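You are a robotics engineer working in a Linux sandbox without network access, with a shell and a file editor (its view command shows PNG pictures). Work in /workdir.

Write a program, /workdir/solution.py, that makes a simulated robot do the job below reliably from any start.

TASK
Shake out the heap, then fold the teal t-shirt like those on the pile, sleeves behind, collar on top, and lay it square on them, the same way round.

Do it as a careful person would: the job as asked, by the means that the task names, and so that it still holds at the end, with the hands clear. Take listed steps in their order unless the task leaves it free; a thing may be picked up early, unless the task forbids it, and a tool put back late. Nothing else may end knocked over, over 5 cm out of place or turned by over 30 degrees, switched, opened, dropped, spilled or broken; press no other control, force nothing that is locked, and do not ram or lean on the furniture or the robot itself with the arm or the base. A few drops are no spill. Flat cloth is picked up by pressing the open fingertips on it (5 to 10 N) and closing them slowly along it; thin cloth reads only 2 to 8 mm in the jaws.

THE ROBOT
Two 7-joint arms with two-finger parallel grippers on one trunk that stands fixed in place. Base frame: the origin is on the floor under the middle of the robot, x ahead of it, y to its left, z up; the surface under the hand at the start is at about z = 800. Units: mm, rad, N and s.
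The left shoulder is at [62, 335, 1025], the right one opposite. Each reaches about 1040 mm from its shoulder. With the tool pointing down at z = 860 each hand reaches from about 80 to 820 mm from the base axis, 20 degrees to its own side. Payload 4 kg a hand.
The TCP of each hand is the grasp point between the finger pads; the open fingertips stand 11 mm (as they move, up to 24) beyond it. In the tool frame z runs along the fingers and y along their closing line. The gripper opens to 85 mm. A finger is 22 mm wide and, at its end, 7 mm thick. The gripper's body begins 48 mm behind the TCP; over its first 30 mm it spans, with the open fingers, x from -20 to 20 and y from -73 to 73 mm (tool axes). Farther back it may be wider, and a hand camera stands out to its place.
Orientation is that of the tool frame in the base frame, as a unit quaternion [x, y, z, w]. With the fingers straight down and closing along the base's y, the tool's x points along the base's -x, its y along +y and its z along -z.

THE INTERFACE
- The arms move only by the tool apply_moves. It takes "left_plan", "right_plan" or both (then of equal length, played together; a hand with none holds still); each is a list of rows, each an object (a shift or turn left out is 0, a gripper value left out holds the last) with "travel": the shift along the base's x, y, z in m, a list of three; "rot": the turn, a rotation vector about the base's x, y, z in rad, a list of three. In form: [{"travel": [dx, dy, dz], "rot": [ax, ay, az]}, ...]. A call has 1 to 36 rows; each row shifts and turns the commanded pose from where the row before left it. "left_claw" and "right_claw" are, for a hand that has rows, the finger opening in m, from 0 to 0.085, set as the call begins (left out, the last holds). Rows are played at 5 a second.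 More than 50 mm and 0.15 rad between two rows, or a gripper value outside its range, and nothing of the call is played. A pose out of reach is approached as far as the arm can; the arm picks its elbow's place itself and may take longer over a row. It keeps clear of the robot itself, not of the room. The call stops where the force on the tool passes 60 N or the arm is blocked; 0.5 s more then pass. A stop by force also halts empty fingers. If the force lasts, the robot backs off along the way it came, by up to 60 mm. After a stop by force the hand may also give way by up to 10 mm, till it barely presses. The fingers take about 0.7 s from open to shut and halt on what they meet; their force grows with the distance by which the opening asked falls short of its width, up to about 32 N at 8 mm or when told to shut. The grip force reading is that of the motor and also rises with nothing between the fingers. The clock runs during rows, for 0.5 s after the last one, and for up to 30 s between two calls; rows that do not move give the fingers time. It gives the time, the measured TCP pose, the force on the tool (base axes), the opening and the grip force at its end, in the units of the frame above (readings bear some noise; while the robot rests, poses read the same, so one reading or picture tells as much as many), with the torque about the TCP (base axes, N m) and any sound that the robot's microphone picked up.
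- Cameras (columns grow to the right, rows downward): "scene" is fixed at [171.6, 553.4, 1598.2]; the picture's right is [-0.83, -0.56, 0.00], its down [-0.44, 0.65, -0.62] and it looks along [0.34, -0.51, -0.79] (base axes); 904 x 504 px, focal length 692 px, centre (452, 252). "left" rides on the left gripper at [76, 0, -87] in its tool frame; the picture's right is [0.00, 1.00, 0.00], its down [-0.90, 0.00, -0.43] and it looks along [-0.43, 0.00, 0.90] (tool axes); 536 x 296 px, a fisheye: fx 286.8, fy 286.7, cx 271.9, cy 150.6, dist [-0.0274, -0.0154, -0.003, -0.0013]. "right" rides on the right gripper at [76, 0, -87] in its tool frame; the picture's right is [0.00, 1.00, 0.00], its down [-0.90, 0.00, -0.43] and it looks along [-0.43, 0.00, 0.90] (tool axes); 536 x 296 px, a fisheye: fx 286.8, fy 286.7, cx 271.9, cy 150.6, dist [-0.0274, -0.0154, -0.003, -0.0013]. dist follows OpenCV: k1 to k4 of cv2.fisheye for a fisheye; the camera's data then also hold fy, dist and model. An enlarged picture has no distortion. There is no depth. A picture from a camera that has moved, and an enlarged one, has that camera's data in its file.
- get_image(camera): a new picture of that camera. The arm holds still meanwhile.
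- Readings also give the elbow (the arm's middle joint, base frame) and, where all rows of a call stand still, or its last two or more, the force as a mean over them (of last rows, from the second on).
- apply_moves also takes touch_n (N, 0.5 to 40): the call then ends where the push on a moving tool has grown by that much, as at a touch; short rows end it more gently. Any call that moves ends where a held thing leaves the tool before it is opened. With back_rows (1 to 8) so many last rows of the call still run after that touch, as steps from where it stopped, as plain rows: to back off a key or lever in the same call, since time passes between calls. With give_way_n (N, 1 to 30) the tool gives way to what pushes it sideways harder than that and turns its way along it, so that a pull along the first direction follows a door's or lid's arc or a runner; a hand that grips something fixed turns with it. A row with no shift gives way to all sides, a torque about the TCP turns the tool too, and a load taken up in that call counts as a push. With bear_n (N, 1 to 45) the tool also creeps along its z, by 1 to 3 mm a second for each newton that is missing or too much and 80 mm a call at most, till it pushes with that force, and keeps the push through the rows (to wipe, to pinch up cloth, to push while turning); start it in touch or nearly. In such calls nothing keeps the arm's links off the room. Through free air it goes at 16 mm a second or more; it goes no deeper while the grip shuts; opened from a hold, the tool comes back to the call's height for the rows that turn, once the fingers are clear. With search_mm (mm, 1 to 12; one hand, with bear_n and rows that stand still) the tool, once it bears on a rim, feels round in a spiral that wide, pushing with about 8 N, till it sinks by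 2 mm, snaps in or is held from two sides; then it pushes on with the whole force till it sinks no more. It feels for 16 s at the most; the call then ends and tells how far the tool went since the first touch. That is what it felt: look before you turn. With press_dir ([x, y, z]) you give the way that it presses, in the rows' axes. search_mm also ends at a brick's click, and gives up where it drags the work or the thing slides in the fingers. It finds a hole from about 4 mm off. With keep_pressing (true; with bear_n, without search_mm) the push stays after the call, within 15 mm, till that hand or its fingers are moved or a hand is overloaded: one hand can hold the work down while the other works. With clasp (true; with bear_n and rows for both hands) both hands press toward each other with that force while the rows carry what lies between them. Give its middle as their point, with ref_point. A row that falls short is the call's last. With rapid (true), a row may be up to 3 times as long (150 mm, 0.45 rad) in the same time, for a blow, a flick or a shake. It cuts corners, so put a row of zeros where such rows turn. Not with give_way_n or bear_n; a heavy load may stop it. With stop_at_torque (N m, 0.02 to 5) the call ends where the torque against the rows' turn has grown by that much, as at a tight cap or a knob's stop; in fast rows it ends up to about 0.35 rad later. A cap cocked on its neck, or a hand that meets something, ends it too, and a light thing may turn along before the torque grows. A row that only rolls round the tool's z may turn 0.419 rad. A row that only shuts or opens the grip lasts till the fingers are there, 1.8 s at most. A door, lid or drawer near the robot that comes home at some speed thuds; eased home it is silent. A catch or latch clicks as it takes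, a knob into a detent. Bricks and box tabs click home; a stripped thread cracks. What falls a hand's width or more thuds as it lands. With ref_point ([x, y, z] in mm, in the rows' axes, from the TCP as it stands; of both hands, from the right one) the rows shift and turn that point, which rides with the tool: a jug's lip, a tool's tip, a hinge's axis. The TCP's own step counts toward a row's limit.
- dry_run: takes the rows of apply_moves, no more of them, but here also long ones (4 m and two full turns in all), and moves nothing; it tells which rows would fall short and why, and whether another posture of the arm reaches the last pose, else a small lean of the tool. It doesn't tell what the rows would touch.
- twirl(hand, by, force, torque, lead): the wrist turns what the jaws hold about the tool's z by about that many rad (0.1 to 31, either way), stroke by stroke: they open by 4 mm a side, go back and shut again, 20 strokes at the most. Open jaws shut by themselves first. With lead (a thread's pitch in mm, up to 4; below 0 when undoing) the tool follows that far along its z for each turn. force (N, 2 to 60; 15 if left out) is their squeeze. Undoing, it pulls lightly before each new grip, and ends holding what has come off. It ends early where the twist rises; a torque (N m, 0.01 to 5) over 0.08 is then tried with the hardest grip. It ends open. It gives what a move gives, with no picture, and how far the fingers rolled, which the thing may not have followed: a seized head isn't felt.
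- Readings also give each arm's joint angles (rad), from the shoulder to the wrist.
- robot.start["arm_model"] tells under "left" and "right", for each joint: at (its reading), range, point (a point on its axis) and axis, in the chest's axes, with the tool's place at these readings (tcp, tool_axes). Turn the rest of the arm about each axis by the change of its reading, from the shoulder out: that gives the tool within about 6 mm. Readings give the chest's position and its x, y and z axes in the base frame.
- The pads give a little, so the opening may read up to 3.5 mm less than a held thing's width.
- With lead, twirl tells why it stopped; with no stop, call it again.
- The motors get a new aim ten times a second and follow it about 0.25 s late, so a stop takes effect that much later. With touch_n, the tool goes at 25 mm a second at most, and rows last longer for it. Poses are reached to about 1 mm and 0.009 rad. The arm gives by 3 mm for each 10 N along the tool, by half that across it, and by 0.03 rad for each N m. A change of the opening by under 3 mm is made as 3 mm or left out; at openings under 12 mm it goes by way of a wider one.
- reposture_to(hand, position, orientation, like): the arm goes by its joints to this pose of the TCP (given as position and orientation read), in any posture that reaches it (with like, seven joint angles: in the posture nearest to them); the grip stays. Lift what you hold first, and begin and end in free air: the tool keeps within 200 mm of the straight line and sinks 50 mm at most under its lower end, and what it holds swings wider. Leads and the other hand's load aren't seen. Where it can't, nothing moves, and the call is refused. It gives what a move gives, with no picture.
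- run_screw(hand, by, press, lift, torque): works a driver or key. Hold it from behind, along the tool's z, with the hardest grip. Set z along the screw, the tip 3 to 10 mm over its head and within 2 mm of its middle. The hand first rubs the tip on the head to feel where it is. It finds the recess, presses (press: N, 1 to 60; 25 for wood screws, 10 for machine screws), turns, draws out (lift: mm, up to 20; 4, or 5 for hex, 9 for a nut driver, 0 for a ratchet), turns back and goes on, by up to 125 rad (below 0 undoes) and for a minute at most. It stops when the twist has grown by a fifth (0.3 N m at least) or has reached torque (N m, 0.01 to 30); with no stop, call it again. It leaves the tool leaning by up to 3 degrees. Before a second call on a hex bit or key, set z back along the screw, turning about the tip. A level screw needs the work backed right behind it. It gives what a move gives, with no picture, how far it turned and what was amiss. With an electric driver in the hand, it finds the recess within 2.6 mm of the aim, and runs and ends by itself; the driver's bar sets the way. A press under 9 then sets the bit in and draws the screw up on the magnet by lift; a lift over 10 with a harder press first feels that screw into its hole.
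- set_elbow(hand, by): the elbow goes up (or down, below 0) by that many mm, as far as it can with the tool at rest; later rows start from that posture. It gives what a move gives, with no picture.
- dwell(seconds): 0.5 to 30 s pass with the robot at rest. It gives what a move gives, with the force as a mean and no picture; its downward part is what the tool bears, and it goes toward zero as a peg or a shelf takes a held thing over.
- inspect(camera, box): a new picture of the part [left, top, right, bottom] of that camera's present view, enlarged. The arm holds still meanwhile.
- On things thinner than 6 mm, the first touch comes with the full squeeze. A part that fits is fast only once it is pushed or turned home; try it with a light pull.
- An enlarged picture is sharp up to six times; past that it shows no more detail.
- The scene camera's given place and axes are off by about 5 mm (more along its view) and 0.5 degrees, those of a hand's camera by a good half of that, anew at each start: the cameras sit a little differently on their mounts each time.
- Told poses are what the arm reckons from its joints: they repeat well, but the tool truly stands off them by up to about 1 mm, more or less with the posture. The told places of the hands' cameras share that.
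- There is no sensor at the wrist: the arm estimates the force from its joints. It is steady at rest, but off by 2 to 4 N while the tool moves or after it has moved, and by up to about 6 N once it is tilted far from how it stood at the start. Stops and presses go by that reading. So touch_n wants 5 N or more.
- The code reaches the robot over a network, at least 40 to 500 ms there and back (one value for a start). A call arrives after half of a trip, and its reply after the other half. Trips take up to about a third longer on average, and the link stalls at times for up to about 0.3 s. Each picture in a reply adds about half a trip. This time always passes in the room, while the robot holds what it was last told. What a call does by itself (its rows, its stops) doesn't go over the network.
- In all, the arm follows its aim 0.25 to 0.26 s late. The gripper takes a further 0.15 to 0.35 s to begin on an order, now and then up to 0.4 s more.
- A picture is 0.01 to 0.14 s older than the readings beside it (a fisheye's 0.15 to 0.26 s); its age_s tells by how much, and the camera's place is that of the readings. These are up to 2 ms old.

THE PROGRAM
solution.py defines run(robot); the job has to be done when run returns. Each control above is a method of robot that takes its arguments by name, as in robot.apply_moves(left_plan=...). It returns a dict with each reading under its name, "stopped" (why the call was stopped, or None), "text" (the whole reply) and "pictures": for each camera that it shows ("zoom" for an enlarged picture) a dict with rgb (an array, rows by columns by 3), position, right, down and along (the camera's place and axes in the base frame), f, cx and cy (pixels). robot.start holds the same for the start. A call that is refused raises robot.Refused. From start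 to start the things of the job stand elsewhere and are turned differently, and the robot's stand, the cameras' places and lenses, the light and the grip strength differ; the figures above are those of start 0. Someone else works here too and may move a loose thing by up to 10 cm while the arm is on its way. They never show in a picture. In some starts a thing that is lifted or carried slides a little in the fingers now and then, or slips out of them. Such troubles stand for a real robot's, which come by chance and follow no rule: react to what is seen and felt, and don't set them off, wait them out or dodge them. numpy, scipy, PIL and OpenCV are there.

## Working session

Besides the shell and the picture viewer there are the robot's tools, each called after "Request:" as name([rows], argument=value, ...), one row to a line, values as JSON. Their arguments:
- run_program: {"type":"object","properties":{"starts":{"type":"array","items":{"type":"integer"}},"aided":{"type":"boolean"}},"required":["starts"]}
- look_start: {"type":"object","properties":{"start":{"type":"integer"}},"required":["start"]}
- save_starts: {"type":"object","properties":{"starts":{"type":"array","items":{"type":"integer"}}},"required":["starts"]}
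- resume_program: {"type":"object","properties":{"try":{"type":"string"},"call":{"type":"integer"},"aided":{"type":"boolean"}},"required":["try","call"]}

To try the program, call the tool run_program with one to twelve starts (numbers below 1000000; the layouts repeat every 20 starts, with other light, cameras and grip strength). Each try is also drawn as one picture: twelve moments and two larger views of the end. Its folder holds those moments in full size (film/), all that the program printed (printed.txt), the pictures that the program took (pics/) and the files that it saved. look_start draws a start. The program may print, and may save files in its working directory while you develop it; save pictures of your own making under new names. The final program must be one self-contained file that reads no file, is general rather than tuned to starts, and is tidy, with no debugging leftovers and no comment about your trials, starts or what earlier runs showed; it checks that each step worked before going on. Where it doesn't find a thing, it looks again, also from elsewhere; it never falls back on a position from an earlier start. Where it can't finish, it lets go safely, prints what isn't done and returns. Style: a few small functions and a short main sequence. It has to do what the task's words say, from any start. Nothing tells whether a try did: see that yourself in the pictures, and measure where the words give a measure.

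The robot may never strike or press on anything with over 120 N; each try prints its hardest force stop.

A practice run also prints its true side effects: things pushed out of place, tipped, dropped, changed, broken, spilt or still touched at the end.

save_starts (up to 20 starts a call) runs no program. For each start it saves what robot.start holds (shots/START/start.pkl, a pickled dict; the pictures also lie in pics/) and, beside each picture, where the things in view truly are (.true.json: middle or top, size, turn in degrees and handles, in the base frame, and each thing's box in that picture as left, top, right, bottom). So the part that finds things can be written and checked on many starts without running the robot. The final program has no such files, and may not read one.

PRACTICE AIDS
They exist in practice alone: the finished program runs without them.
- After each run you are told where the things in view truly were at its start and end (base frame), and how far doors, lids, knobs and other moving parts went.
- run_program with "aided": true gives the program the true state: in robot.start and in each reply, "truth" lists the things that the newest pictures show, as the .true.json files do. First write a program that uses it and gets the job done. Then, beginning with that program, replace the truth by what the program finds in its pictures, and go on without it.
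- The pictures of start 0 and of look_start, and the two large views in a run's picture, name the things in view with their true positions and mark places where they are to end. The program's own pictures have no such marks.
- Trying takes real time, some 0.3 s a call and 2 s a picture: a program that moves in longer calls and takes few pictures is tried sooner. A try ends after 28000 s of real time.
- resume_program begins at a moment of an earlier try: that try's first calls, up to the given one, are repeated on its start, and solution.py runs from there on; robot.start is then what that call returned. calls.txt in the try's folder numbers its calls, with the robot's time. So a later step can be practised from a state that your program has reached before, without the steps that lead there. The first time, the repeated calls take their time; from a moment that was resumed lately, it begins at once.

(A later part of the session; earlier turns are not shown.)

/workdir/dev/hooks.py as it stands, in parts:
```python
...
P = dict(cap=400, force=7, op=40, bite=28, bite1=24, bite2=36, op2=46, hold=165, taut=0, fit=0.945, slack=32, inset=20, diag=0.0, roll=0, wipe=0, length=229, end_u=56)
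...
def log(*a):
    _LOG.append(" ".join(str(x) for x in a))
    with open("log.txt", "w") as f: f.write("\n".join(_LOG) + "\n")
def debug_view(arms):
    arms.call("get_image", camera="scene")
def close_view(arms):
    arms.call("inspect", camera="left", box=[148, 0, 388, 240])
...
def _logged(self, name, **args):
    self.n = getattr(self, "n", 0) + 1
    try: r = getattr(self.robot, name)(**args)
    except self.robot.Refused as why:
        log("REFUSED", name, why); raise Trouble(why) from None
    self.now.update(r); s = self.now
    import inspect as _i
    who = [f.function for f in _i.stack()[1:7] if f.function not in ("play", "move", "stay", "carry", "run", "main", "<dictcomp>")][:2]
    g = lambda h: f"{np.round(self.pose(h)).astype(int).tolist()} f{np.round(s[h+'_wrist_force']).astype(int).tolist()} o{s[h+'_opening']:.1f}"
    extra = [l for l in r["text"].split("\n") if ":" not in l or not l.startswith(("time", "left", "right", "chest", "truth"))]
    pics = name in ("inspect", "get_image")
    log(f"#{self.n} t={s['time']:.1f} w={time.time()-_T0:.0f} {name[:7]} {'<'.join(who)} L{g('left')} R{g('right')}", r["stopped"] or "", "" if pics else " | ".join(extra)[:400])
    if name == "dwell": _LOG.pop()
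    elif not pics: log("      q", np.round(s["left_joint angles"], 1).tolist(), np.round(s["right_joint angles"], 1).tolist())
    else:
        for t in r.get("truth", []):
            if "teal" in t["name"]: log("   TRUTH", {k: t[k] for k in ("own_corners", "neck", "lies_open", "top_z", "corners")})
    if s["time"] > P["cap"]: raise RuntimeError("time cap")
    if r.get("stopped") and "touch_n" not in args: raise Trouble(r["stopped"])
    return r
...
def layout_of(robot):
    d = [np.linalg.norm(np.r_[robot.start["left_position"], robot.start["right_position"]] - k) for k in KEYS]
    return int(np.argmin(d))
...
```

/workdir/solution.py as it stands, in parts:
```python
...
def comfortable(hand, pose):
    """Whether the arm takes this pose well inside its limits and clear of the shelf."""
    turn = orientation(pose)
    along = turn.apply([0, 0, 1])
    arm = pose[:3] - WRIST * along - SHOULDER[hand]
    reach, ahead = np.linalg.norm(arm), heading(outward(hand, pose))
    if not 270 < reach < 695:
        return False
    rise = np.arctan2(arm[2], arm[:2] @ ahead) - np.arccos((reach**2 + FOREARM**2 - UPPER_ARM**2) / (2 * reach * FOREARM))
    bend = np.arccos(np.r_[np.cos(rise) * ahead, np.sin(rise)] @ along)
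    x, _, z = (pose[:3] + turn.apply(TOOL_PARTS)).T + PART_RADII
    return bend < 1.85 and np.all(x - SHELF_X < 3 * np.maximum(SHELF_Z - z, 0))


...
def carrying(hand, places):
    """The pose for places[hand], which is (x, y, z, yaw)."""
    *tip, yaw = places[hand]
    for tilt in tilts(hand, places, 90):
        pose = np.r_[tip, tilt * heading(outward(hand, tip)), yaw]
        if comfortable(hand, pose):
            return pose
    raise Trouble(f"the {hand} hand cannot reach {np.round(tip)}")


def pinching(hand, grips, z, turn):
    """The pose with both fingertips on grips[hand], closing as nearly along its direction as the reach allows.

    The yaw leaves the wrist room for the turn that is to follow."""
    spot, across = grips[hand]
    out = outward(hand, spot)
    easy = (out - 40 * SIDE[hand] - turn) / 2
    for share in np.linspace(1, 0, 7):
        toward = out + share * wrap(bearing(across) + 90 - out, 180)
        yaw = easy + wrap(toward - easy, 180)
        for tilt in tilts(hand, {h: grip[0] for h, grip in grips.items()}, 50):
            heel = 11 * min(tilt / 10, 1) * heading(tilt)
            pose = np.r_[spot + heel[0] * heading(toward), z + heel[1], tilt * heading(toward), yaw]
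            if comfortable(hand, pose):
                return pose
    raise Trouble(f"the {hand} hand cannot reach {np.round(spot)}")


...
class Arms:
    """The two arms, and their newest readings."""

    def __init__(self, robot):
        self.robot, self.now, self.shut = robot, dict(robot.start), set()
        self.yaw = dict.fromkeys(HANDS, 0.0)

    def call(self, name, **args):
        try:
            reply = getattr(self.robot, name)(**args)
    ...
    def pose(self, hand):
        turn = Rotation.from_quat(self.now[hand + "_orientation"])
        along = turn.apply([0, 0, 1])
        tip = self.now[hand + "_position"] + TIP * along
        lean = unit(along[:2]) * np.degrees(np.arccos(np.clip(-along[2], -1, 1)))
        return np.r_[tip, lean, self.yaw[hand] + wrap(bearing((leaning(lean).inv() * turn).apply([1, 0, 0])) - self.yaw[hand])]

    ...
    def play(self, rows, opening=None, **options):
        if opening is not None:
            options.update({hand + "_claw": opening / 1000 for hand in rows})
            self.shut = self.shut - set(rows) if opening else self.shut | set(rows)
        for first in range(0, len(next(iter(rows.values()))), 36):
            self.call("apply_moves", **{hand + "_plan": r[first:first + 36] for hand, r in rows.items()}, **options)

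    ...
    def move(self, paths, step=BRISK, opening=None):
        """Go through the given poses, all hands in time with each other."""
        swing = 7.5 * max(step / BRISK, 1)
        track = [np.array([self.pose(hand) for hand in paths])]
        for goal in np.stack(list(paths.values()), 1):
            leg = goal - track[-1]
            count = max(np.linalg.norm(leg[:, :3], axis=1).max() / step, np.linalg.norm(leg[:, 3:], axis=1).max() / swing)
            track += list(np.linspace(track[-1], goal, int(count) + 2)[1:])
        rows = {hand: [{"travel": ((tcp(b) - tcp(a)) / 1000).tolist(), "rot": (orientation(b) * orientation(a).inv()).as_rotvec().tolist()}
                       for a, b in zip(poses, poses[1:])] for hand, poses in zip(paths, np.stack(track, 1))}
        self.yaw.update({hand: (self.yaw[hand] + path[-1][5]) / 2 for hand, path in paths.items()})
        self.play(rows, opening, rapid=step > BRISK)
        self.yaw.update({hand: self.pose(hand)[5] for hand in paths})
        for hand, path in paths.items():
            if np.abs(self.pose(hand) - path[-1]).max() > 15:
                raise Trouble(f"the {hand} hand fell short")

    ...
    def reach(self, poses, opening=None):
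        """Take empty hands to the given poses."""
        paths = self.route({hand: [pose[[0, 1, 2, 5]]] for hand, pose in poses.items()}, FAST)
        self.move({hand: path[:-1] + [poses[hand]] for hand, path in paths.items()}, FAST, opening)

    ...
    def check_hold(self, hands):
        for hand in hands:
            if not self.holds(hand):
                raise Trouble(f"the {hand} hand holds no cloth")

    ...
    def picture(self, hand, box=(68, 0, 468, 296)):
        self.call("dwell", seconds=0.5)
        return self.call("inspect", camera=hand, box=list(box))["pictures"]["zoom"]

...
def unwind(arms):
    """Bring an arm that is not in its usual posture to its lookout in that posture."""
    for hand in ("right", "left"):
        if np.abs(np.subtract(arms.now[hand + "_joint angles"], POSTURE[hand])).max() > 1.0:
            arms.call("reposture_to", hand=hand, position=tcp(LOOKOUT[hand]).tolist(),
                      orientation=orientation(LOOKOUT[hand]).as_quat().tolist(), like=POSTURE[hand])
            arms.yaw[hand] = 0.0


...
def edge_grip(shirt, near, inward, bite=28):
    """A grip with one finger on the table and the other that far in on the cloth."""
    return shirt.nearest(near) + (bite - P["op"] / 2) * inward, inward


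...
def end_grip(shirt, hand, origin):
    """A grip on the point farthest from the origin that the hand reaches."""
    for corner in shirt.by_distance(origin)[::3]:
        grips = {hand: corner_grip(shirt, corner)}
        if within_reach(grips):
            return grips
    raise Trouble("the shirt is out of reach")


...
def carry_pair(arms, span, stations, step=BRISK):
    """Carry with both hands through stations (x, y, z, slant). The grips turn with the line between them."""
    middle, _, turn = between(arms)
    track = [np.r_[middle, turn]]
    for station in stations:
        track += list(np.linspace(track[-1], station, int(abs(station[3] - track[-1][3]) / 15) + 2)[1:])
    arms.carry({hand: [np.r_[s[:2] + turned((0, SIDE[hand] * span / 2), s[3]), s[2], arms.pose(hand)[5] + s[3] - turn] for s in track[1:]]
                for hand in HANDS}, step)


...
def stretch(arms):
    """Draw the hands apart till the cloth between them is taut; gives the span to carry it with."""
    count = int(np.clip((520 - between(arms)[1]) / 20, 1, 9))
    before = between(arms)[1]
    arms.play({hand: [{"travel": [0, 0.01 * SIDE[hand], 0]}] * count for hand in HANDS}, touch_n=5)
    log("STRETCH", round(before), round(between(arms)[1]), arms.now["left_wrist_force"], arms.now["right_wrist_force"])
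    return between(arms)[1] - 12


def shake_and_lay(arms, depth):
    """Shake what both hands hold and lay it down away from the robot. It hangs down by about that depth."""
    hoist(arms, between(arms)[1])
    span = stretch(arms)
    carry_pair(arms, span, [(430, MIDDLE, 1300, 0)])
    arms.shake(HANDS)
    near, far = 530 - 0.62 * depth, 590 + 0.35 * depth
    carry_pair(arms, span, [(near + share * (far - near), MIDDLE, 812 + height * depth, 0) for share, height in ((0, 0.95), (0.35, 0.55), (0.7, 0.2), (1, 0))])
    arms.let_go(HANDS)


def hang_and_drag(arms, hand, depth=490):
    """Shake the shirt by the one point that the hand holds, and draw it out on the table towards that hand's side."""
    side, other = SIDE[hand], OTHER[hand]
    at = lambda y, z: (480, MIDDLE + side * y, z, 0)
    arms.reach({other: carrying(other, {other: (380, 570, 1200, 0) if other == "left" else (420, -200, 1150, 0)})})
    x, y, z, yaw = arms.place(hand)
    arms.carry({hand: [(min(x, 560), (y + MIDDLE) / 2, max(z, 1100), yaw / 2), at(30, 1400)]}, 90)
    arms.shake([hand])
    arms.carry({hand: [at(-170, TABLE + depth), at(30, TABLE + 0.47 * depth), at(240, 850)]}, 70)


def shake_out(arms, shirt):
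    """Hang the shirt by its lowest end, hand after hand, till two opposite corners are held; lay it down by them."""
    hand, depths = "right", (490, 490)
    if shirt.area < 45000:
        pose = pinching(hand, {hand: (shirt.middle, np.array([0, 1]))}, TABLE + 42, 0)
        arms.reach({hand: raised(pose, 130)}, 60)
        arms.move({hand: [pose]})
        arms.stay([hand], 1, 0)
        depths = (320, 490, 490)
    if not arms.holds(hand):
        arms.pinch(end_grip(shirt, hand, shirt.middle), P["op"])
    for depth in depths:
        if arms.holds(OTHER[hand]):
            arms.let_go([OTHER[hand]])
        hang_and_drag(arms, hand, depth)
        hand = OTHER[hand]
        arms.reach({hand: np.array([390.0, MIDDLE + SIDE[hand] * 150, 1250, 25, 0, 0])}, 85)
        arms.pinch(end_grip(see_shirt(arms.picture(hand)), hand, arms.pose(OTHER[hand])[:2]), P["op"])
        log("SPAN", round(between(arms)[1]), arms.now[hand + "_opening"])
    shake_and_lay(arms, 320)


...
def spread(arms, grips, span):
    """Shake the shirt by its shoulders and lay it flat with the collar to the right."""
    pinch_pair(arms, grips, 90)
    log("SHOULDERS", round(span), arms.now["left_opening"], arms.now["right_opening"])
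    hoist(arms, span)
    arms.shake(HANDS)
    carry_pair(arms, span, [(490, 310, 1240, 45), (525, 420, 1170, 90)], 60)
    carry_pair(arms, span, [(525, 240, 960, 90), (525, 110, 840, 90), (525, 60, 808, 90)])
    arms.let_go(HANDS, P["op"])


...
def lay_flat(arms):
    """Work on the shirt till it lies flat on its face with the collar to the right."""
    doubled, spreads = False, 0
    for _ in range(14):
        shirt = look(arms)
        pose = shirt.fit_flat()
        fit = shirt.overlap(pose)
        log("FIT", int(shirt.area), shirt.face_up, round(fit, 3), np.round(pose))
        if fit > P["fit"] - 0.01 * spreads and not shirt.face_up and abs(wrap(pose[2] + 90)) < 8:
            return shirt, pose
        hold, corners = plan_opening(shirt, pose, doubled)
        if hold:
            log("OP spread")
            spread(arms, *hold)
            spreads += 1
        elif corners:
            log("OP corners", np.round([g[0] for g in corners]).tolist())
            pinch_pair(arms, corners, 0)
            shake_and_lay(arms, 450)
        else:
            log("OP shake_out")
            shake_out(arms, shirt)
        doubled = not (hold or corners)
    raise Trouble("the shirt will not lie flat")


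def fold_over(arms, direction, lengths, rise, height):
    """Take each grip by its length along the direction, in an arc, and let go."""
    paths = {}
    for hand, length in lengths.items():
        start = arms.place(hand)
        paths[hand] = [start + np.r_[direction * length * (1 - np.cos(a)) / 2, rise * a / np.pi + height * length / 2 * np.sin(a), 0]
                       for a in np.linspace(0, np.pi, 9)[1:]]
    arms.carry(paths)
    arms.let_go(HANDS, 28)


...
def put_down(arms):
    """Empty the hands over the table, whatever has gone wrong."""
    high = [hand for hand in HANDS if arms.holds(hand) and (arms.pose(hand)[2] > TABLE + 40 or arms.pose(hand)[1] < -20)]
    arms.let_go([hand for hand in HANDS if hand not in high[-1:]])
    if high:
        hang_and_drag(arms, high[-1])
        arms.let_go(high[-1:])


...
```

```bash
cd /workdir; cat > dev/vis.py <<'EOF'
"""Shake out the teal t-shirt, fold it like those on the pile and lay it on them. Units: mm and degrees."""
from collections import namedtuple
from contextlib import suppress

import cv2
import numpy as np
from scipy import ndimage, optimize
from scipy.spatial.transform import Rotation


class Trouble(Exception):
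    """A step did not work."""


# ---------------------------------------------------------------- geometry
def unit(v):
    return np.asarray(v, float) / (np.linalg.norm(v) + 1e-9)


def heading(deg):
    return np.array([np.cos(np.radians(deg)), np.sin(np.radians(deg))])


def bearing(v):
    return float(np.degrees(np.arctan2(v[1], v[0])))


def wrap(deg, period=360):
    return (deg + period / 2) % period - period / 2


def turned(points, deg):
    c, s = heading(deg)
    return np.asarray(points, float) @ np.array([[c, s], [-s, c]])


def clip(polygon, side):
    """The part of a polygon where side (a value for each corner) is not negative."""
    out = []
    for i in range(len(polygon)):
        if (side[i - 1] < 0) != (side[i] < 0):
            out.append(polygon[i - 1] + (polygon[i] - polygon[i - 1]) * side[i - 1] / (side[i - 1] - side[i]))
        if side[i] >= 0:
            out.append(polygon[i])
    return np.array(out).reshape(-1, 2)


# ---------------------------------------------------------------- the shirt's shape
# In the shirt's own axes x runs from the hem to the top of the collar, where it is 0.
# A pose is (x, y of the chest, heading of the collar); with a crease, its normal's heading and its distance follow.
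NECK, SHOULDER_SEAM, SLEEVE_TIP, HEM_CORNER = (0, 53), (-42, 138), (-95, 245), (-422, 157)
HALF = np.array([NECK, SHOULDER_SEAM, SLEEVE_TIP, (-180, 198), (-170, 161), HEM_CORNER], float)
OUTLINE = np.vstack([[(-18, 0)], HALF, HALF[::-1] * (1, -1)])
CHEST = np.array([-100.0, 0.0])


def crease_distance(pose, points):
    """How far points of the shirt lie beyond its crease."""
    return turned(points - CHEST, pose[2]) @ heading(pose[3]) - pose[4]


def on_table(pose, points):
    """Where points of the shirt lie."""
    where = turned(points - CHEST, pose[2]) + pose[:2]
    if len(pose) == 3:
        return where
    return where - 2 * np.multiply.outer(np.maximum(crease_distance(pose, points), 0), heading(pose[3]))


def to_shirt(pose, points):
    return turned(points - pose[:2], -pose[2]) + CHEST


def layers(pose):
    """The outline on the table and, with a crease, that of the part which is folded over."""
    if len(pose) == 3:
        return [on_table(pose, OUTLINE)]
    return [on_table(pose, clip(OUTLINE, side * crease_distance(pose, OUTLINE))) for side in (-1, 1)]


def bare(pose, point):
    """Whether a point of the shirt lies well clear of what is folded over or under."""
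    if len(pose) == 3:
        return True
    other = layers(pose)[int(crease_distance(pose, point) < 0)].astype(np.float32)
    return len(other) < 3 or cv2.pointPolygonTest(other, on_table(pose, point).tolist(), True) < -12


# ---------------------------------------------------------------- seeing
TABLE = 800.0
PX = 2.0
GRID = np.stack(np.meshgrid(np.arange(180, 960, PX), np.arange(-560, 660, PX), indexing="ij"), -1)
Pile = namedtuple("Pile", "middle turn size sun top")


def top_view(pic, z):
    """Hue, saturation and brightness at the points of GRID, for things that lie at height z."""
    ray = np.dstack([GRID, np.full(GRID.shape[:2], z)]) - pic["position"]
    depth = np.maximum(ray @ pic["along"], 1.0)
    u = pic["cx"] + pic["f"] * (ray @ pic["right"]) / depth
    v = pic["cy"] + pic["f"] * (ray @ pic["down"]) / depth
    view = cv2.remap(pic["rgb"], u.astype(np.float32) - 0.5, v.astype(np.float32) - 0.5, cv2.INTER_LINEAR)
    return np.moveaxis(cv2.cvtColor(view, cv2.COLOR_RGB2HSV).astype(int), -1, 0)


def area(mask):
    return mask.sum() * PX**2


def biggest(mask):
    labels, count = ndimage.label(mask)
    return labels == 1 + np.argmax(np.bincount(labels.ravel())[1:]) if count else mask


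def blob(mask, gap):
    """The biggest patch of a mask, without specks, holes and gaps up to that width."""
    for operation, size in ((cv2.MORPH_OPEN, 6), (cv2.MORPH_CLOSE, gap)):
        disc = cv2.getStructuringElement(cv2.MORPH_ELLIPSE, (int(size / PX) | 1,) * 2)
        mask = cv2.morphologyEx(mask.astype(np.uint8), operation, disc)
    return ndimage.binary_fill_holes(biggest(mask > 0))


def rim(mask):
    contour = max(cv2.findContours(mask.astype(np.uint8), cv2.RETR_EXTERNAL, cv2.CHAIN_APPROX_NONE)[0], key=len)
    return GRID[contour[:, 0, 1], contour[:, 0, 0]]


def printed_sun(mask, hue, sat):
    """The yellow disc that a shirt has on its chest."""
    return biggest(ndimage.binary_erosion(mask, iterations=2) & (hue > 15) & (hue < 40) & (sat > 120))


def paint(polygons, shape, origin, px):
    canvas = np.zeros(shape, np.uint8)
    for polygon in polygons:
        if len(polygon) > 2:
            cv2.fillPoly(canvas, [np.round((polygon - origin)[:, ::-1] / px * 16).astype(np.int32)], 1, shift=4)
    return canvas


class Shirt:
    """What a picture shows of the teal shirt, and how well an outline lies on it."""
    PX, SIZE = 4.0, (220, 220)

    def __init__(self, pic, z=TABLE + 5):
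        hue, sat, val = top_view(pic, z)
        mask = blob((hue > 62) & (hue < 101) & (sat > 60) & (val > 18), 10)
        if area(mask) < 8000:
            raise Trouble("the shirt is not in view")
        sun, depth = printed_sun(mask, hue, sat), ndimage.distance_transform_edt(mask) * PX
        self.points, self.edge, self.area = GRID[mask], rim(mask), area(mask)
        self.middle, self.core = self.points.mean(0), GRID.reshape(-1, 2)[depth.argmax()]
        self.face_up = area(sun) > 250
        self.sun = GRID[sun].mean(0) if self.face_up else None
        self.shadows = area((depth > 10) & (val < 0.5 * np.median(val[mask])))
        self.origin = self.middle - self.PX * self.SIZE[0] / 2
        self.seen = self.paint([self.edge])

    def paint(self, polygons):
        return paint(polygons, self.SIZE, self.origin, self.PX)

    def overlap(self, pose):
        model = self.paint(layers(pose))
        return np.count_nonzero(model & self.seen) / np.count_nonzero(model | self.seen)

    def polish(self, pose):
        simplex = np.vstack([pose, pose + np.diag([15, 15, 6, 6, 15][:len(pose)])])
        return optimize.minimize(lambda p: -self.overlap(p), pose, method="Nelder-Mead",
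                                 options=dict(initial_simplex=simplex, xatol=0.5, fatol=1e-3)).x

    def best_of(self, guesses, count):
        return max((self.polish(pose) for pose in sorted(guesses, key=self.overlap)[-count:]), key=self.overlap)

    def fit_flat(self):
        return self.best_of([np.r_[self.middle + 90 * heading(turn), turn] for turn in range(0, 360, 10)], 3)

    def fit_creased(self):
        """Try each long side as the crease: mirrored there, the shirt must show its whole outline."""
        hull = cv2.approxPolyDP(cv2.convexHull(self.edge.astype(np.float32)), 14, True)[:, 0].astype(float)
        guesses = []
        for a, b in sorted(zip(hull, np.roll(hull, 1, 0)), key=lambda side: -np.linalg.norm(side[0] - side[1]))[:3]:
            normal = unit(turned(b - a, 90))
            normal *= np.sign((a - self.middle) @ normal)
            opened = self.paint([self.edge, self.edge - 2 * np.outer((self.edge - a) @ normal, normal)])
            for turn in range(0, 360, 10):
                outline = turned(OUTLINE - CHEST, turn)
                low, shape = outline.min(0), tuple((np.ptp(outline, axis=0) / self.PX + 2).astype(int))
                match = cv2.matchTemplate(opened, paint([outline], shape, low, self.PX), cv2.TM_CCORR)
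                chest = self.origin + self.PX * np.array(np.unravel_index(match.argmax(), match.shape)) - low
                guesses.append(np.r_[chest, turn, bearing(normal), abs((a - chest) @ normal)])
        return self.best_of(guesses, 7)

    def nearest(self, point):
        return self.edge[np.argmin(np.linalg.norm(self.edge - point, axis=1))]

    def tip(self, where):
        """The point of the edge that stands out most near that place."""
        near = self.edge[np.linalg.norm(self.edge - self.nearest(where), axis=1) < 45]
        return near[np.argmax(near @ unit(where - self.middle))]

    def half_width(self, pose, side, station):
        """How far the edge lies from the middle line, on one side and at one station along the shirt."""
        along, across = to_shirt(pose, self.points).T
        return np.median([np.max(side * across[abs(along - station - d) < 5], initial=0) for d in range(-40, 41, 10)])

    def squared(self, pose, stations):
        """The pose moved onto the middle line and the top end of a shirt whose sides are folded in."""
        off = [(self.half_width(pose, 1, s) - self.half_width(pose, -1, s)) / 2 for s in stations]
        slope, offset = np.polyfit(stations, off, 1)
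        pose = np.r_[on_table(pose, (CHEST[0], offset + slope * CHEST[0])), pose[2] + np.degrees(np.arctan(slope))]
        return np.r_[pose[:2] + to_shirt(pose, self.edge)[:, 0].max() * heading(pose[2]), pose[2]]

    def size(self, turn):
        return np.ptp(turned(self.edge, -turn), axis=0)

    def is_box(self, turn, size, slack):
        """Whether the shirt fills a rectangle of about that size."""
        return np.all(abs(self.size(turn) - size) < slack) and self.area > 0.82 * np.prod(self.size(turn))


def see_pile(pic, z):
    """The top shirt of the pile, taken to lie at height z."""
    hue, sat, val = top_view(pic, z)
    face = blob(((hue < 7) | (hue > 168)) & (sat > 110) & (val > 40) & (GRID[..., 0] > 290), 14)
    sun = printed_sun(face, hue, sat)
    if area(face) < 20000 or area(sun) < 250:
        raise Trouble("the pile is not in view")
    lettering = ndimage.binary_erosion(face, iterations=3) & (sat < 0.6 * np.median(sat[face]))
    middle, size, turn = cv2.minAreaRect(rim(face).astype(np.float32))
    if size[0] < size[1]:
        size, turn = size[::-1], turn + 90
    if (GRID[sun].mean(0) - GRID[lettering | sun].mean(0)) @ heading(turn) < 0:
        turn += 180
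    return Pile(np.array(middle), wrap(turn), np.array(size) + 10, GRID[sun].mean(0), z)
EOF
cat > dev/mot.py <<'EOF'


# ---------------------------------------------------------------- moving
# A hand's pose is (x, y, z of the shut fingertips, lean along x, lean along y, yaw); its place is (x, y, z, yaw).
# At yaw 0 the camera is on the far side and the fingers close along y.
# A grip is (spot on the table, direction in which the fingers close).
HANDS = ("left", "right")
OTHER = {"left": "right", "right": "left"}
SIDE = {"left": 1, "right": -1}
SHOULDER = {"left": np.array([62.0, 335.0, 1025.0]), "right": np.array([62.0, -335.0, 1025.0])}
LOOKOUT = {"left": np.array([390.0, 230, 1310, 25, 0, 0]), "right": np.array([380.0, -250, 1180, 25, 0, 0])}
POSTURE = {"left": [0.2, -0.1, -0.2, 1.1, 0.1, 1.7, -0.4], "right": [0.1, -0.3, -0.2, 1.7, 0.1, 1.3, -0.3]}
TIP, WRIST, UPPER_ARM, FOREARM = 23.0, 333.0, 420.0, 314.0
TOOL_PARTS = np.array([(85, 0, -110), (0, 0, -110), (0, 0, -220), (0, 0, -WRIST)])
PART_RADII = np.array([25, 60, 55, 55])
SHELF_X, SHELF_Z = 635.0, 1320.0
SLOW, BRISK, FAST = 28, 45, 110  # mm a row
JAWS = 40  # the opening with which a pinch begins
STILL = {"travel": [0, 0, 0]}


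def leaning(lean):
    return Rotation.from_rotvec(np.radians([lean[1], -lean[0], 0]))


def orientation(pose):
    return leaning(pose[3:5]) * Rotation.from_euler("xz", [180, pose[5]], degrees=True)


def tcp(pose):
    return pose[:3] - TIP * orientation(pose).apply([0, 0, 1])


def raised(pose, by):
    return pose + by * np.eye(len(pose))[2]


def row(a, b):
    return {"travel": ((tcp(b) - tcp(a)) / 1000).tolist(),
            "rot": (orientation(b) * orientation(a).inv()).as_rotvec().tolist()}


def outward(hand, point):
    return bearing(np.asarray(point[:2]) - SHOULDER[hand][:2])


def comfortable(hand, pose):
    """Whether the arm takes this pose well inside its limits and clear of the shelf."""
    turn = orientation(pose)
    along = turn.apply([0, 0, 1])
    arm = pose[:3] - WRIST * along - SHOULDER[hand]
    reach, ahead = np.linalg.norm(arm), heading(outward(hand, pose))
    if not 270 < reach < 695:
        return False
    at_wrist = np.arccos((reach**2 + FOREARM**2 - UPPER_ARM**2) / (2 * reach * FOREARM))
    rise = np.arctan2(arm[2], arm[:2] @ ahead) - at_wrist
    bend = np.arccos(np.r_[np.cos(rise) * ahead, np.sin(rise)] @ along)
    x, _, z = (pose[:3] + turn.apply(TOOL_PARTS)).T + PART_RADII
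    return bend < 1.85 and np.all(x - SHELF_X < 3 * np.maximum(SHELF_Z - z, 0))


def tilts(hand, tips, most):
    """Tilts in the order of preference: of two hands, the nearer one leans back from the other."""
    gap = sum(np.subtract(tip[:2], tips[hand][:2]) for tip in tips.values())
    return sorted(range(0, most + 1, 2), key=lambda tilt: abs(tilt - 26 * max(unit(gap)[0], 0)))


def carrying(hand, places):
    """The pose for places[hand]."""
    *tip, yaw = places[hand]
    for tilt in tilts(hand, places, 90):
        pose = np.r_[tip, tilt * heading(outward(hand, tip)), yaw]
        if comfortable(hand, pose):
            return pose
    raise Trouble(f"the {hand} hand cannot reach {np.round(tip)}")


def pinching(hand, grips, turn=0):
    """The pose with both fingertips on grips[hand], closing as nearly along its direction as the reach allows.

    The yaw leaves the wrist room for the turn that is to follow."""
    spot, across = grips[hand]
    out = outward(hand, spot)
    easy = (out - 40 * SIDE[hand] - turn) / 2
    for share in np.linspace(1, 0, 7):
        toward = out + share * wrap(bearing(across) + 90 - out, 180)
        yaw = easy + wrap(toward - easy, 180)
        for tilt in tilts(hand, {h: grip[0] for h, grip in grips.items()}, 50):
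            heel = 11 * min(tilt / 10, 1) * heading(tilt)
            pose = np.r_[spot + heel[0] * heading(toward), TABLE + heel[1], tilt * heading(toward), yaw]
            if comfortable(hand, pose):
                return pose
    raise Trouble(f"the {hand} hand cannot reach {np.round(spot)}")


class Arms:
    """The two arms, and their newest readings."""

    def __init__(self, robot):
        self.robot, self.now, self.shut = robot, dict(robot.start), set()
        self.yaw = dict.fromkeys(HANDS, 0.0)

    def call(self, name, **args):
        try:
            reply = getattr(self.robot, name)(**args)
        except self.robot.Refused as why:
            raise Trouble(why) from None
        self.now.update(reply)
        if reply.get("stopped") and "touch_n" not in args:
            raise Trouble(reply["stopped"])
        return reply

    def pose(self, hand):
        turn = Rotation.from_quat(self.now[hand + "_orientation"])
        along = turn.apply([0, 0, 1])
        lean = unit(along[:2]) * np.degrees(np.arccos(np.clip(-along[2], -1, 1)))
        yaw = bearing((leaning(lean).inv() * turn).apply([1, 0, 0]))
        return np.r_[self.now[hand + "_position"] + TIP * along, lean, self.yaw[hand] + wrap(yaw - self.yaw[hand])]

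    def place(self, hand):
        return self.pose(hand)[[0, 1, 2, 5]]

    def holds(self, hand, thickness=1.0):
        return hand in self.shut and self.now[hand + "_opening"] > thickness

    def check_hold(self, hands):
        for hand in hands:
            if not self.holds(hand):
                raise Trouble(f"the {hand} hand holds no cloth")

    def play(self, rows, opening=None, **options):
        if opening is not None:
            options.update({hand + "_claw": opening / 1000 for hand in rows})
            self.shut = self.shut - set(rows) if opening else self.shut | set(rows)
        for first in range(0, max(map(len, rows.values())), 36):
            self.call("apply_moves", **{hand + "_plan": rows[hand][first:first + 36] for hand in rows}, **options)

    def stay(self, hands, count=1, opening=None, **options):
        self.play({hand: [STILL] * count for hand in hands}, opening, **options)

    def move(self, paths, step=BRISK, opening=None):
        """Go through the given poses, all hands in time with each other."""
        swing = 7.5 * max(step / BRISK, 1)
        track = [np.array([self.pose(hand) for hand in paths])]
        for goal in np.stack(list(paths.values()), 1):
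            shift, turn = (np.linalg.norm(part, axis=1).max() for part in np.hsplit(goal - track[-1], 2))
            track += list(np.linspace(track[-1], goal, int(max(shift / step, turn / swing)) + 2)[1:])
        rows = {hand: list(map(row, poses, poses[1:])) for hand, poses in zip(paths, np.stack(track, 1))}
        self.yaw.update({hand: (self.yaw[hand] + path[-1][5]) / 2 for hand, path in paths.items()})
        self.play(rows, opening, rapid=step > BRISK)
        self.yaw.update({hand: self.pose(hand)[5] for hand in paths})
        for hand, path in paths.items():
            if np.abs(self.pose(hand) - path[-1]).max() > 15:
                raise Trouble(f"the {hand} hand fell short")

    def route(self, paths, step):
        """Poses, about a step apart, along straight legs through the given places."""
        places = [np.array([self.place(hand) for hand in paths])]
        for goal in np.stack(list(paths.values()), 1):
            count = np.linalg.norm((goal - places[-1])[:, :3], axis=1).max() / (0.95 * step)
            places += list(np.linspace(places[-1], goal, int(count) + 2)[1:])
        return {hand: [carrying(hand, dict(zip(paths, both))) for both in places[1:]] for hand in paths}

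    def travel(self, paths, step=BRISK):
        self.move(self.route(paths, step), step)

    def carry(self, paths, step=BRISK):
        self.travel(paths, step)
        self.check_hold(paths)

    def reach(self, poses, opening=None):
        """Take empty hands to the given poses."""
        paths = self.route({hand: [pose[[0, 1, 2, 5]]] for hand, pose in poses.items()}, FAST)
        self.move({hand: path[:-1] + [poses[hand]] for hand, path in paths.items()}, FAST, opening)

    def press(self, rows, force, opening=None):
        self.play(rows, opening, bear_n=force, press_dir=[0, 0, -1])

    def set_down(self, grips, opening, force, above=7, turn=0):
        """Press the open fingertips on the cloth."""
        poses = {hand: pinching(hand, grips, turn) for hand in grips}
        self.reach({hand: raised(pose, 90) for hand, pose in poses.items()}, opening)
        self.move({hand: [raised(pose, above + 18), raised(pose, above)] for hand, pose in poses.items()})
        self.press({hand: [STILL] * (5 + above // 5) for hand in grips}, force)

    def shut_on_cloth(self, hands, force):
        self.press({hand: [STILL] for hand in hands}, force, 0)
        self.check_hold(hands)

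    def pinch(self, grips, turn=0):
        self.set_down(grips, JAWS, 7, turn=turn)
        self.shut_on_cloth(grips, 7)

    def scoop(self, grips, opening):
        """Pinch a thick edge: the inner finger stays on it while the outer one sweeps all its layers in."""
        self.set_down(grips, opening, 10, above=20)
        rows = {hand: [STILL, {"travel": [*(opening / 4000 * inward).tolist(), 0]}, STILL, STILL]
                for hand, (_, inward) in grips.items()}
        for share in (2 / 3, 1 / 3):
            self.press(rows, 10, share * opening)
        self.shut_on_cloth(grips, 10)

    def grab(self, hand, spot):
        """Pinch cloth that lies at an unknown height."""
        self.reach({hand: raised(pinching(hand, {hand: (spot, (0, 1))}), 160)}, JAWS)
        self.move({hand: [raised(self.pose(hand), -60)]})
        self.play({hand: [{"travel": [0, 0, -0.005]}] * 19}, touch_n=6)
        self.shut_on_cloth([hand], 7)

    def let_go(self, hands, opening=36):
        self.stay(hands, 1, opening)
        self.travel({hand: [raised(self.place(hand), 70 * (self.place(hand)[2] < 1000))] for hand in hands})

    def shake(self, hands):
        jolt = [{"travel": [0, 0, dz]} for dz in (-0.11, 0, 0.11, 0)]
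        self.play({hand: jolt * 2 for hand in hands}, rapid=True)
        self.check_hold(hands)

    def unwind(self):
        """Bring an arm that is not at its lookout in the usual posture there by its joints."""
        for hand in ("right", "left"):
            twist = np.abs(np.subtract(self.now[hand + "_joint angles"], POSTURE[hand])).max()
            if twist > 1.0 or np.abs(self.pose(hand) - LOOKOUT[hand]).max() > 15:
                self.call("reposture_to", hand=hand, position=tcp(LOOKOUT[hand]).tolist(),
                          orientation=orientation(LOOKOUT[hand]).as_quat().tolist(), like=POSTURE[hand])
                self.yaw[hand] = 0.0

    def withdraw(self):
        with suppress(Trouble):
            self.reach(LOOKOUT, 85)
        self.unwind()

    def picture(self, hand, box=(68, 0, 468, 296)):
        self.call("dwell", seconds=0.5)
        return self.call("inspect", camera=hand, box=list(box))["pictures"]["zoom"]


def slant(left, right):
    """The turn of the line between the hands: 0 with the left one on the left, 90 with it nearer than the other."""
    return wrap(bearing(left - right) - 90)


def between(arms):
    """Middle, length and slant of the line between the hands."""
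    left, right = arms.pose("left")[:3], arms.pose("right")[:3]
    return (left + right) / 2, np.linalg.norm(left - right), slant(left, right)


def carry_pair(arms, span, stations, step=BRISK):
    """Carry with both hands through stations (x, y, z, slant). The grips turn with the line between them."""
    middle, _, turn = between(arms)
    track = [np.r_[middle, turn]]
    for station in stations:
        track += list(np.linspace(track[-1], station, int(abs(station[3] - track[-1][3]) / 15) + 2)[1:])
    arms.carry({hand: [np.r_[(x, y) + turned((0, SIDE[hand] * span / 2), to), z, arms.pose(hand)[5] + to - turn]
                       for x, y, z, to in track[1:]] for hand in HANDS}, step)
EOF
cat > dev/job.py <<'EOF'


# ---------------------------------------------------------------- where to take hold
MIDDLE, RIGHT_END = 230.0, -40.0  # y of the middle and of the right end of the free part of the table
BITE = 28


def edge_grip(shirt, near, inward, bite=BITE):
    """A grip with one finger on the table and the other that far in on the cloth."""
    return shirt.nearest(near) + (bite - JAWS / 2) * inward, inward


def corner_grip(shirt, corner):
    around = shirt.points[np.linalg.norm(shirt.points - corner, axis=1) < 50]
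    return edge_grip(shirt, corner, unit(around.mean(0) - corner))


def within_reach(grips):
    with suppress(Trouble):
        return all(pinching(hand, grips)[1] > RIGHT_END for hand in grips)
    return False


def suits_both(pair):
    return abs(slant(pair[0][0], pair[1][0])) < 108 and within_reach(dict(zip(HANDS, pair)))


def end_grip(shirt, hand, origin):
    """A grip on the point farthest from the origin that the hand reaches."""
    for corner in shirt.edge[np.argsort(-np.linalg.norm(shirt.edge - origin, axis=1))][::3]:
        grips = {hand: corner_grip(shirt, corner)}
        if within_reach(grips):
            return grips
    raise Trouble("the shirt is out of reach")


def lands_on_face(shirt, pair):
    """Whether the shirt, lifted by these grips and laid down away from the robot, will lie on its face."""
    (left, _), (right, _) = pair
    return (turned(left - right, -90) @ (shirt.middle - left) > 0) == shirt.face_up


def hem_grips(shirt, pose):
    """Grips (left, right) on the corners of the hem, if both lie bare."""
    corners = np.multiply(HEM_CORNER, [(1, 1), (1, -1)])
    if not all(bare(pose, corner + (20, 0)) for corner in corners):
        return None
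    pair = [corner_grip(shirt, shirt.tip(on_table(pose, corner))) for corner in corners]
    return max(filter(suits_both, (pair, pair[::-1])), key=lambda p: lands_on_face(shirt, p), default=None)


def shoulder_grips(shirt, pose):
    """Grips (left, right) on the shoulders, as far out as they lie bare, and the span of cloth between them."""
    pair, span = [], -0.8 * BITE
    for side in (-1, 1):
        inward = unit((-1, -0.45 * side))
        spots = [np.array([np.interp(out, HALF[:3, 1], HALF[:3, 0]), side * out]) for out in range(165, 120, -10)]
        spots = [spot for spot in spots if bare(pose, spot) and bare(pose, spot + BITE * inward)]
        if not spots:
            return None
        pair.append(edge_grip(shirt, on_table(pose, spots[0]), turned(inward, pose[2])))
        span += abs(spots[0][1])
    return (pair, span) if suits_both(pair) and (len(pose) == 3 or crease_distance(pose, (0, 0)) < 0) else None


def end_grips(shirt, pose, end, station, inside):
    """Grips on the corners of a folded shirt at the collar's end (1) or the other end (-1), the far one first."""
    along, across = to_shirt(pose, shirt.points).T
    pair = []
    for side in (1, -1):
        out = side * (shirt.half_width(pose, side, station) - 20)
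        edge = end * np.max(end * along[abs(across - out) < 6])
        pair.append((on_table(pose, (edge - end * inside, out)), -end * heading(pose[2])))
    return pair


# ---------------------------------------------------------------- shaking out
PARK = {"left": (270, 540, 1100, 0), "right": (400, -250, 1150, 0)}
DIAGONAL = 478  # about the span of a shirt held by a sleeve and the opposite corner of the hem


def look(arms):
    """The shirt as the nearer hand's camera shows it, or else the scene camera."""
    arms.withdraw()
    for hand in HANDS:
        with suppress(Trouble):
            shirt = Shirt(arms.picture(hand))
            if hand == "right" or shirt.middle[1] > 0:
                return shirt
    return Shirt(arms.call("get_image", camera="scene")["pictures"]["scene"])


def park(arms, hand):
    arms.travel({hand: [PARK[hand]]}, FAST)


def hang_and_drag(arms, hand, depth=530):
    """Shake the shirt by the one point that the hand holds, and draw it out on the table towards that hand's side."""
    def at(out, up):
        return 480, MIDDLE + SIDE[hand] * out, TABLE + up, 0

    x, y, z, yaw = arms.place(hand)
    arms.carry({hand: [(min(x, 560), (y + MIDDLE) / 2, max(z, 1100), yaw / 2), at(-130, 600)]}, 90)
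    arms.shake([hand])
    arms.carry({hand: [at(280 - depth, depth), at(300 - depth / 2, 0.54 * depth), at(310, 75)]}, 70)


def hoist(arms, span):
    (x, y, z), _, turn = between(arms)
    carry_pair(arms, span, [(x + (470 - x) / 4, y + (MIDDLE - y) / 4, z + 110, turn),
                            (470, MIDDLE, 1130, turn / 2), (440, MIDDLE, 1300, 0)], 80)


def stretch(arms):
    """Draw the hands apart till the cloth between them is taut; gives the span to carry it with."""
    count = int(np.clip((520 - between(arms)[1]) / 20, 1, 9))
    arms.play({hand: [{"travel": [0, 0.01 * SIDE[hand], 0]}] * count for hand in HANDS}, touch_n=5)
    return between(arms)[1] - 12


def shake_and_lay(arms, depth):
    """Shake what both hands hold and lay it down away from the robot. It hangs down by about that depth."""
    hoist(arms, between(arms)[1])
    span = stretch(arms)
    log("STRETCHED", round(span + 12))
    carry_pair(arms, span, [(430, MIDDLE, 1300, 0)])
    arms.shake(HANDS)
    near, far = 530 - 0.62 * depth, 590 + 0.35 * depth
    carry_pair(arms, span, [(near + share * (far - near), MIDDLE, TABLE + 12 + height * depth, 0)
                            for share, height in ((0, 0.95), (0.35, 0.55), (0.7, 0.2), (1, 0))])
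    arms.let_go(HANDS)


def shake_out(arms, shirt):
    """Hang the shirt by its lowest end, hand after hand, till two opposite corners are held; lay it down by them."""
    hand = "right" if shirt.core[1] < MIDDLE else "left"
    park(arms, OTHER[hand])
    arms.grab(hand, shirt.core)
    log("OP shake_out", hand, arms.now[hand + "_opening"])
    for count in range(6):
        if count:
            arms.let_go([OTHER[hand]])
            park(arms, OTHER[hand])
        hang_and_drag(arms, hand, 530 if count else 400)
        hand = OTHER[hand]
        arms.reach({hand: np.array([390.0, MIDDLE + SIDE[hand] * 150, 1250, 25, 0, 0])}, 85)
        arms.pinch(end_grip(Shirt(arms.picture(hand)), hand, arms.pose(OTHER[hand])[:2]))
        log("SPAN", round(between(arms)[1]), arms.now[hand + "_opening"])
        if between(arms)[1] > DIAGONAL - 3 * count:
            break
    shake_and_lay(arms, 320)


def pinch_pair(arms, pair, goal):
    """Pinch with both hands, ready to turn to the goal's slant."""
    arms.pinch(dict(zip(HANDS, pair)), turn=goal - slant(pair[0][0], pair[1][0]))


def spread(arms, pair, span):
    """Shake the shirt by its shoulders and lay it flat, the same side up, with the collar to the right."""
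    pinch_pair(arms, pair, 90)
    log("OP spread", round(span), arms.now["left_opening"], arms.now["right_opening"])
    hoist(arms, span)
    arms.shake(HANDS)
    carry_pair(arms, span, [(490, 310, 1240, 45), (525, 420, 1170, 90)], 60)
    carry_pair(arms, span, [(525, 240, 960, 90), (525, 110, 840, 90), (525, 60, 808, 90)])
    arms.let_go(HANDS, JAWS)


def open_grips(shirt, pose):
    """Grips on the hem and on the shoulders, as far as the shirt lies flat or with just one crease."""
    if shirt.overlap(pose) < 0.87:
        pose = shirt.fit_creased()
        log("CREASED", round(shirt.overlap(pose), 3), np.round(pose))
        if shirt.overlap(pose) < 0.9:
            return None, None
    return hem_grips(shirt, pose), shoulder_grips(shirt, pose)


def lay_flat(arms):
    """Work on the shirt till it lies flat on its face with the collar to the right."""
    shake_out(arms, look(arms))
    spreads = 0
    for _ in range(7):
        shirt = look(arms)
        pose = shirt.fit_flat()
        log("FIT", int(shirt.area), shirt.face_up, round(shirt.overlap(pose), 3), np.round(pose))
        if shirt.overlap(pose) > 0.945 - 0.01 * spreads and not shirt.face_up and abs(wrap(pose[2] + 90)) < 8:
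            return shirt, pose
        hem, shoulders = open_grips(shirt, pose)
        if hem and (not shoulders or shirt.face_up and lands_on_face(shirt, hem)):
            log("OP hem", np.round([g[0] for g in hem]).tolist())
            pinch_pair(arms, hem, 0)
            shake_and_lay(arms, 450)
            spreads = 0
        elif shoulders and spreads < 3:
            spread(arms, *shoulders)
            spreads += 1
        else:
            break
    raise Trouble("the shirt does not lie flat")


# ---------------------------------------------------------------- folding
FOLDED = np.array([232.0, 184.0])
UPPER, LOWER = -115, -350  # stations along the shirt: at the sleeves and near the hem
HEM_GOAL = -84  # the station to which the hem is carried


def fold_over(arms, direction, lengths, rise, height):
    """Take each grip by its length along the direction, in an arc, and let go."""
    def arc(length, angle):
        return np.r_[direction * length * (1 - np.cos(angle)) / 2,
                     rise * angle / np.pi + height * length / 2 * np.sin(angle), 0]

    arms.travel({hand: [arms.place(hand) + arc(length, angle) for angle in np.linspace(0, np.pi, 9)[1:]]
                 for hand, length in lengths.items()})
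    arms.let_go(HANDS, 28)


def fold_side(arms, shirt, pose, side, creases):
    """Fold one side, with its sleeve, onto the back; the crease lies that far out at the sleeve and at the hem."""
    inward = turned((0, -side), pose[2])
    grips = {"right": edge_grip(shirt, on_table(pose, (-112, side * 238)), inward),
             "left": edge_grip(shirt, on_table(pose, (-385, side * 157)), inward, 24)}
    arms.pinch(grips)
    lengths = {hand: 2 * (side * to_shirt(pose, arms.pose(hand)[:2])[1] - crease) - 32
               for hand, crease in zip(grips, creases)}
    log("FOLD", side, np.round(creases), np.round(list(lengths.values())), arms.now["left_opening"], arms.now["right_opening"])
    fold_over(arms, inward, lengths, 10, 0.7)


def fold_sides(arms, shirt, pose):
    half = FOLDED[1] / 2
    fold_side(arms, shirt, pose, 1, (half, half))
    shirt = look(arms)
    close_view(arms)
    pose = shirt.polish(np.r_[pose, pose[2] + 90, half])
    log("FIRST", round(shirt.overlap(pose), 3), np.round(pose))
    if shirt.overlap(pose) < 0.9:
        raise Trouble("the first side is not folded in")
    pose = pose[:3]
    creases = [FOLDED[1] - shirt.half_width(pose, 1, station) for station in (UPPER, LOWER)]
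    fold_side(arms, shirt, pose, -1, np.clip(creases, half - 10, half + 10))
    shirt = look(arms)
    close_view(arms)
    pose = shirt.squared(pose, (UPPER, LOWER))
    log("STRIP", np.round(pose), np.round(shirt.size(pose[2])), round(shirt.area / np.prod(shirt.size(pose[2])), 3))
    if not shirt.is_box(pose[2], (432, FOLDED[1] + 8), (30, 24)):
        raise Trouble("the second side is not folded in")
    return shirt, pose


def fold_hem(arms, shirt, pose):
    arms.pinch(dict(zip(HANDS, end_grips(shirt, pose, -1, LOWER, BITE - JAWS / 2))))
    lengths = {hand: HEM_GOAL - to_shirt(pose, arms.pose(hand)[:2])[0] for hand in HANDS}
    log("HEM", np.round(list(lengths.values())), arms.now["left_opening"], arms.now["right_opening"])
    fold_over(arms, heading(pose[2]), lengths, 16, 0.65)
    shirt = look(arms)
    close_view(arms)
    pose = shirt.squared(pose, (-70, -160))
    log("BUNDLE", np.round(pose), np.round(shirt.size(pose[2])), round(shirt.area / np.prod(shirt.size(pose[2])), 3))
    if not shirt.is_box(pose[2], FOLDED + (0, 10), 24):
        raise Trouble("the hem is not folded up")
    return shirt, pose


# ---------------------------------------------------------------- stacking
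def find_pile(arms):
    """The pile's top shirt, from two places."""
    for middle in (-250, -150, -350):
        pics = []
        for y in (middle + 70, middle - 70):
            arms.reach({"right": np.r_[LOOKOUT["right"][0], y, LOOKOUT["right"][2:]]}, 85)
            pics.append(arms.picture("right"))
        with suppress(Trouble):
            low, high = (see_pile(pics[0], z).sun[1] - see_pile(pics[1], z).sun[1] for z in (TABLE, TABLE + 50))
            views = [see_pile(pic, TABLE + 50 * low / (low - high)) for pic in pics]
            return Pile(*(np.mean(values, 0) for values in zip(*views)))
    raise Trouble("the pile is not in view")


def pick_up(arms, shirt, pose):
    """Take the folded shirt by its shoulders; gives the span of the grips and how far the collar lies beyond them."""
    pair = end_grips(shirt, pose, 1, -70, P["scoop"] / 2 - 4)[::-1]
    arms.scoop(dict(zip(HANDS, pair)), P["scoop"])
    log("PICK", P["scoop"], arms.now["left_opening"], arms.now["right_opening"])
    left, right = (to_shirt(pose, spot + P["scoop"] / 2 * inward) for spot, inward in pair)
    arms.move({hand: [arms.pose(hand) + np.r_[-30 * heading(pose[2]), 75, 0, 0, 0]] for hand in HANDS})
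    log("LIFTED", arms.now["left_opening"], arms.now["right_opening"])
    return np.linalg.norm(left - right), -(left[0] + right[0]) / 2


def lay_on_pile(arms, pile, length, span, collar):
    """Let the shirt hang, draw it over the pile from the near side, and stroke the collar flat on leaving."""
    def at(ahead, up):
        return *(pile.middle + turned((ahead, -4), pile.turn)), pile.top + up, pile.turn

    (x, y, z), _, turn = between(arms)
    hang, end = length - collar + 15, length / 2 - collar
    carry_pair(arms, span, [(x - 20, y + 80, z + 110, turn), (x - 40, y + 90, z + 220, turn)])
    debug_view(arms)
    carry_pair(arms, span, [(440, 60, pile.top + hang + 70, pile.turn), at(-length / 2 - 10, hang + 50)])
    debug_view(arms)
    carry_pair(arms, span, [at(end - (1 - share) * hang, 30 + height * (hang - 30))
                            for share, height in ((0, 1), (0.35, 0.78), (0.7, 0.45), (0.92, 0.15), (1, 0))], SLOW)
    arms.press({hand: [STILL] * 6 for hand in HANDS}, 4)
    debug_view(arms)
    arms.move({hand: [raised(arms.pose(hand), 8)] for hand in HANDS})
    arms.stay(HANDS, 1, 30)
    arms.move({hand: [arms.pose(hand) + np.r_[P["wipe"] * heading(pile.turn), 0, 0, 0, 0]] for hand in HANDS}, 12)
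    arms.let_go(HANDS, 30)


def check_pile(arms, pile):
    """Make sure that the shirt lies smooth and square on the pile, face up and the same way round."""
    arms.reach({"left": LOOKOUT["left"], "right": np.r_[pile.middle - (40, 0), LOOKOUT["right"][2:]]}, 85)
    shirt = Shirt(arms.picture("right", (148, 0, 388, 240)), pile.top + 22)
    edge = turned(shirt.edge - pile.middle, -pile.turn)
    overhang = np.array([edge.max(0), -edge.min(0)]) - pile.size / 2
    log("CHECK", np.round(overhang).tolist(), np.round(shirt.size(pile.turn)), round(shirt.area / np.prod(shirt.size(pile.turn)), 3), shirt.shadows, shirt.face_up and np.round(shirt.sun - pile.sun))
    if abs(overhang).max() > 22 or not shirt.is_box(pile.turn, pile.size, 25):
        raise Trouble("the shirt is not square on the pile")
    if not shirt.face_up or np.linalg.norm(shirt.sun - pile.sun) > 25 or shirt.shadows > 1000:
        raise Trouble("the shirt does not lie smooth on the pile")


def put_down(arms):
    """Empty the hands over the table, whatever has gone wrong."""
    laden = [hand for hand in HANDS if arms.holds(hand) and arms.pose(hand)[2] > TABLE + 30]
    with suppress(Trouble):
        for hand in laden[-1:]:
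            arms.let_go([OTHER[hand]])
            park(arms, OTHER[hand])
            hang_and_drag(arms, hand)
    with suppress(Trouble):
        arms.let_go(HANDS)


def fold_and_stack(arms):
    shirt, pose = lay_flat(arms)
    close_view(arms)
    shirt, pose = fold_sides(arms, shirt, pose)
    shirt, pose = fold_hem(arms, shirt, pose)
    pile = find_pile(arms)
    log("PILE", [np.round(v, 1).tolist() for v in pile])
    lay_on_pile(arms, pile, shirt.size(pose[2])[0], *pick_up(arms, shirt, pose))
    check_pile(arms, pile)


def run(robot):
    arms = Arms(robot)
    with suppress(Trouble):
        arms.unwind()
    for _ in range(10):
        try:
            fold_and_stack(arms)
            print("The teal shirt lies folded on the pile.")
            return
        except Trouble as why:
            print(f"Trouble: {why}.")
            log("TROUBLE", round(arms.now["time"]), why)
            put_down(arms)
        if arms.now["time"] > 1400:
            break
    print("Not done: the teal shirt does not lie neatly folded on the pile.")
EOF
python3 - <<'EOF'
import re
s=open('/workdir/dev/hooks.py').read()
s=re.sub(r'^P = .*$','P = dict(cap=400, scoop=56, wipe=30)',s,flags=re.M)
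s=s.replace('("play", "move", "stay", "carry", "run", "main", "<dictcomp>")','("play", "move", "stay", "carry", "travel", "press", "run", "main", "<dictcomp>")')
open('/workdir/dev/hooks.py','w').write(s)
EOF
cat > dev/e8.py <<'EOF'

_run = run
def run(robot):
    k = layout_of(robot); k = ORDER.index(k) if k in ORDER else 0
    P.update(cap=480, scoop=(56, 62)[k % 2], wipe=(30, 45)[k // 2 % 2])
    log(k, P)
    try: _run(robot)
    except Exception: log(traceback.format_exc())
ORDER=[9,10,12,15,16,17,18,19,2,3,11,13]
EOF
cat dev/vis.py dev/mot.py dev/job.py dev/hooks.py dev/e8.py > solution.py; python3 -c "import solution"
```

```text
(no output)
```

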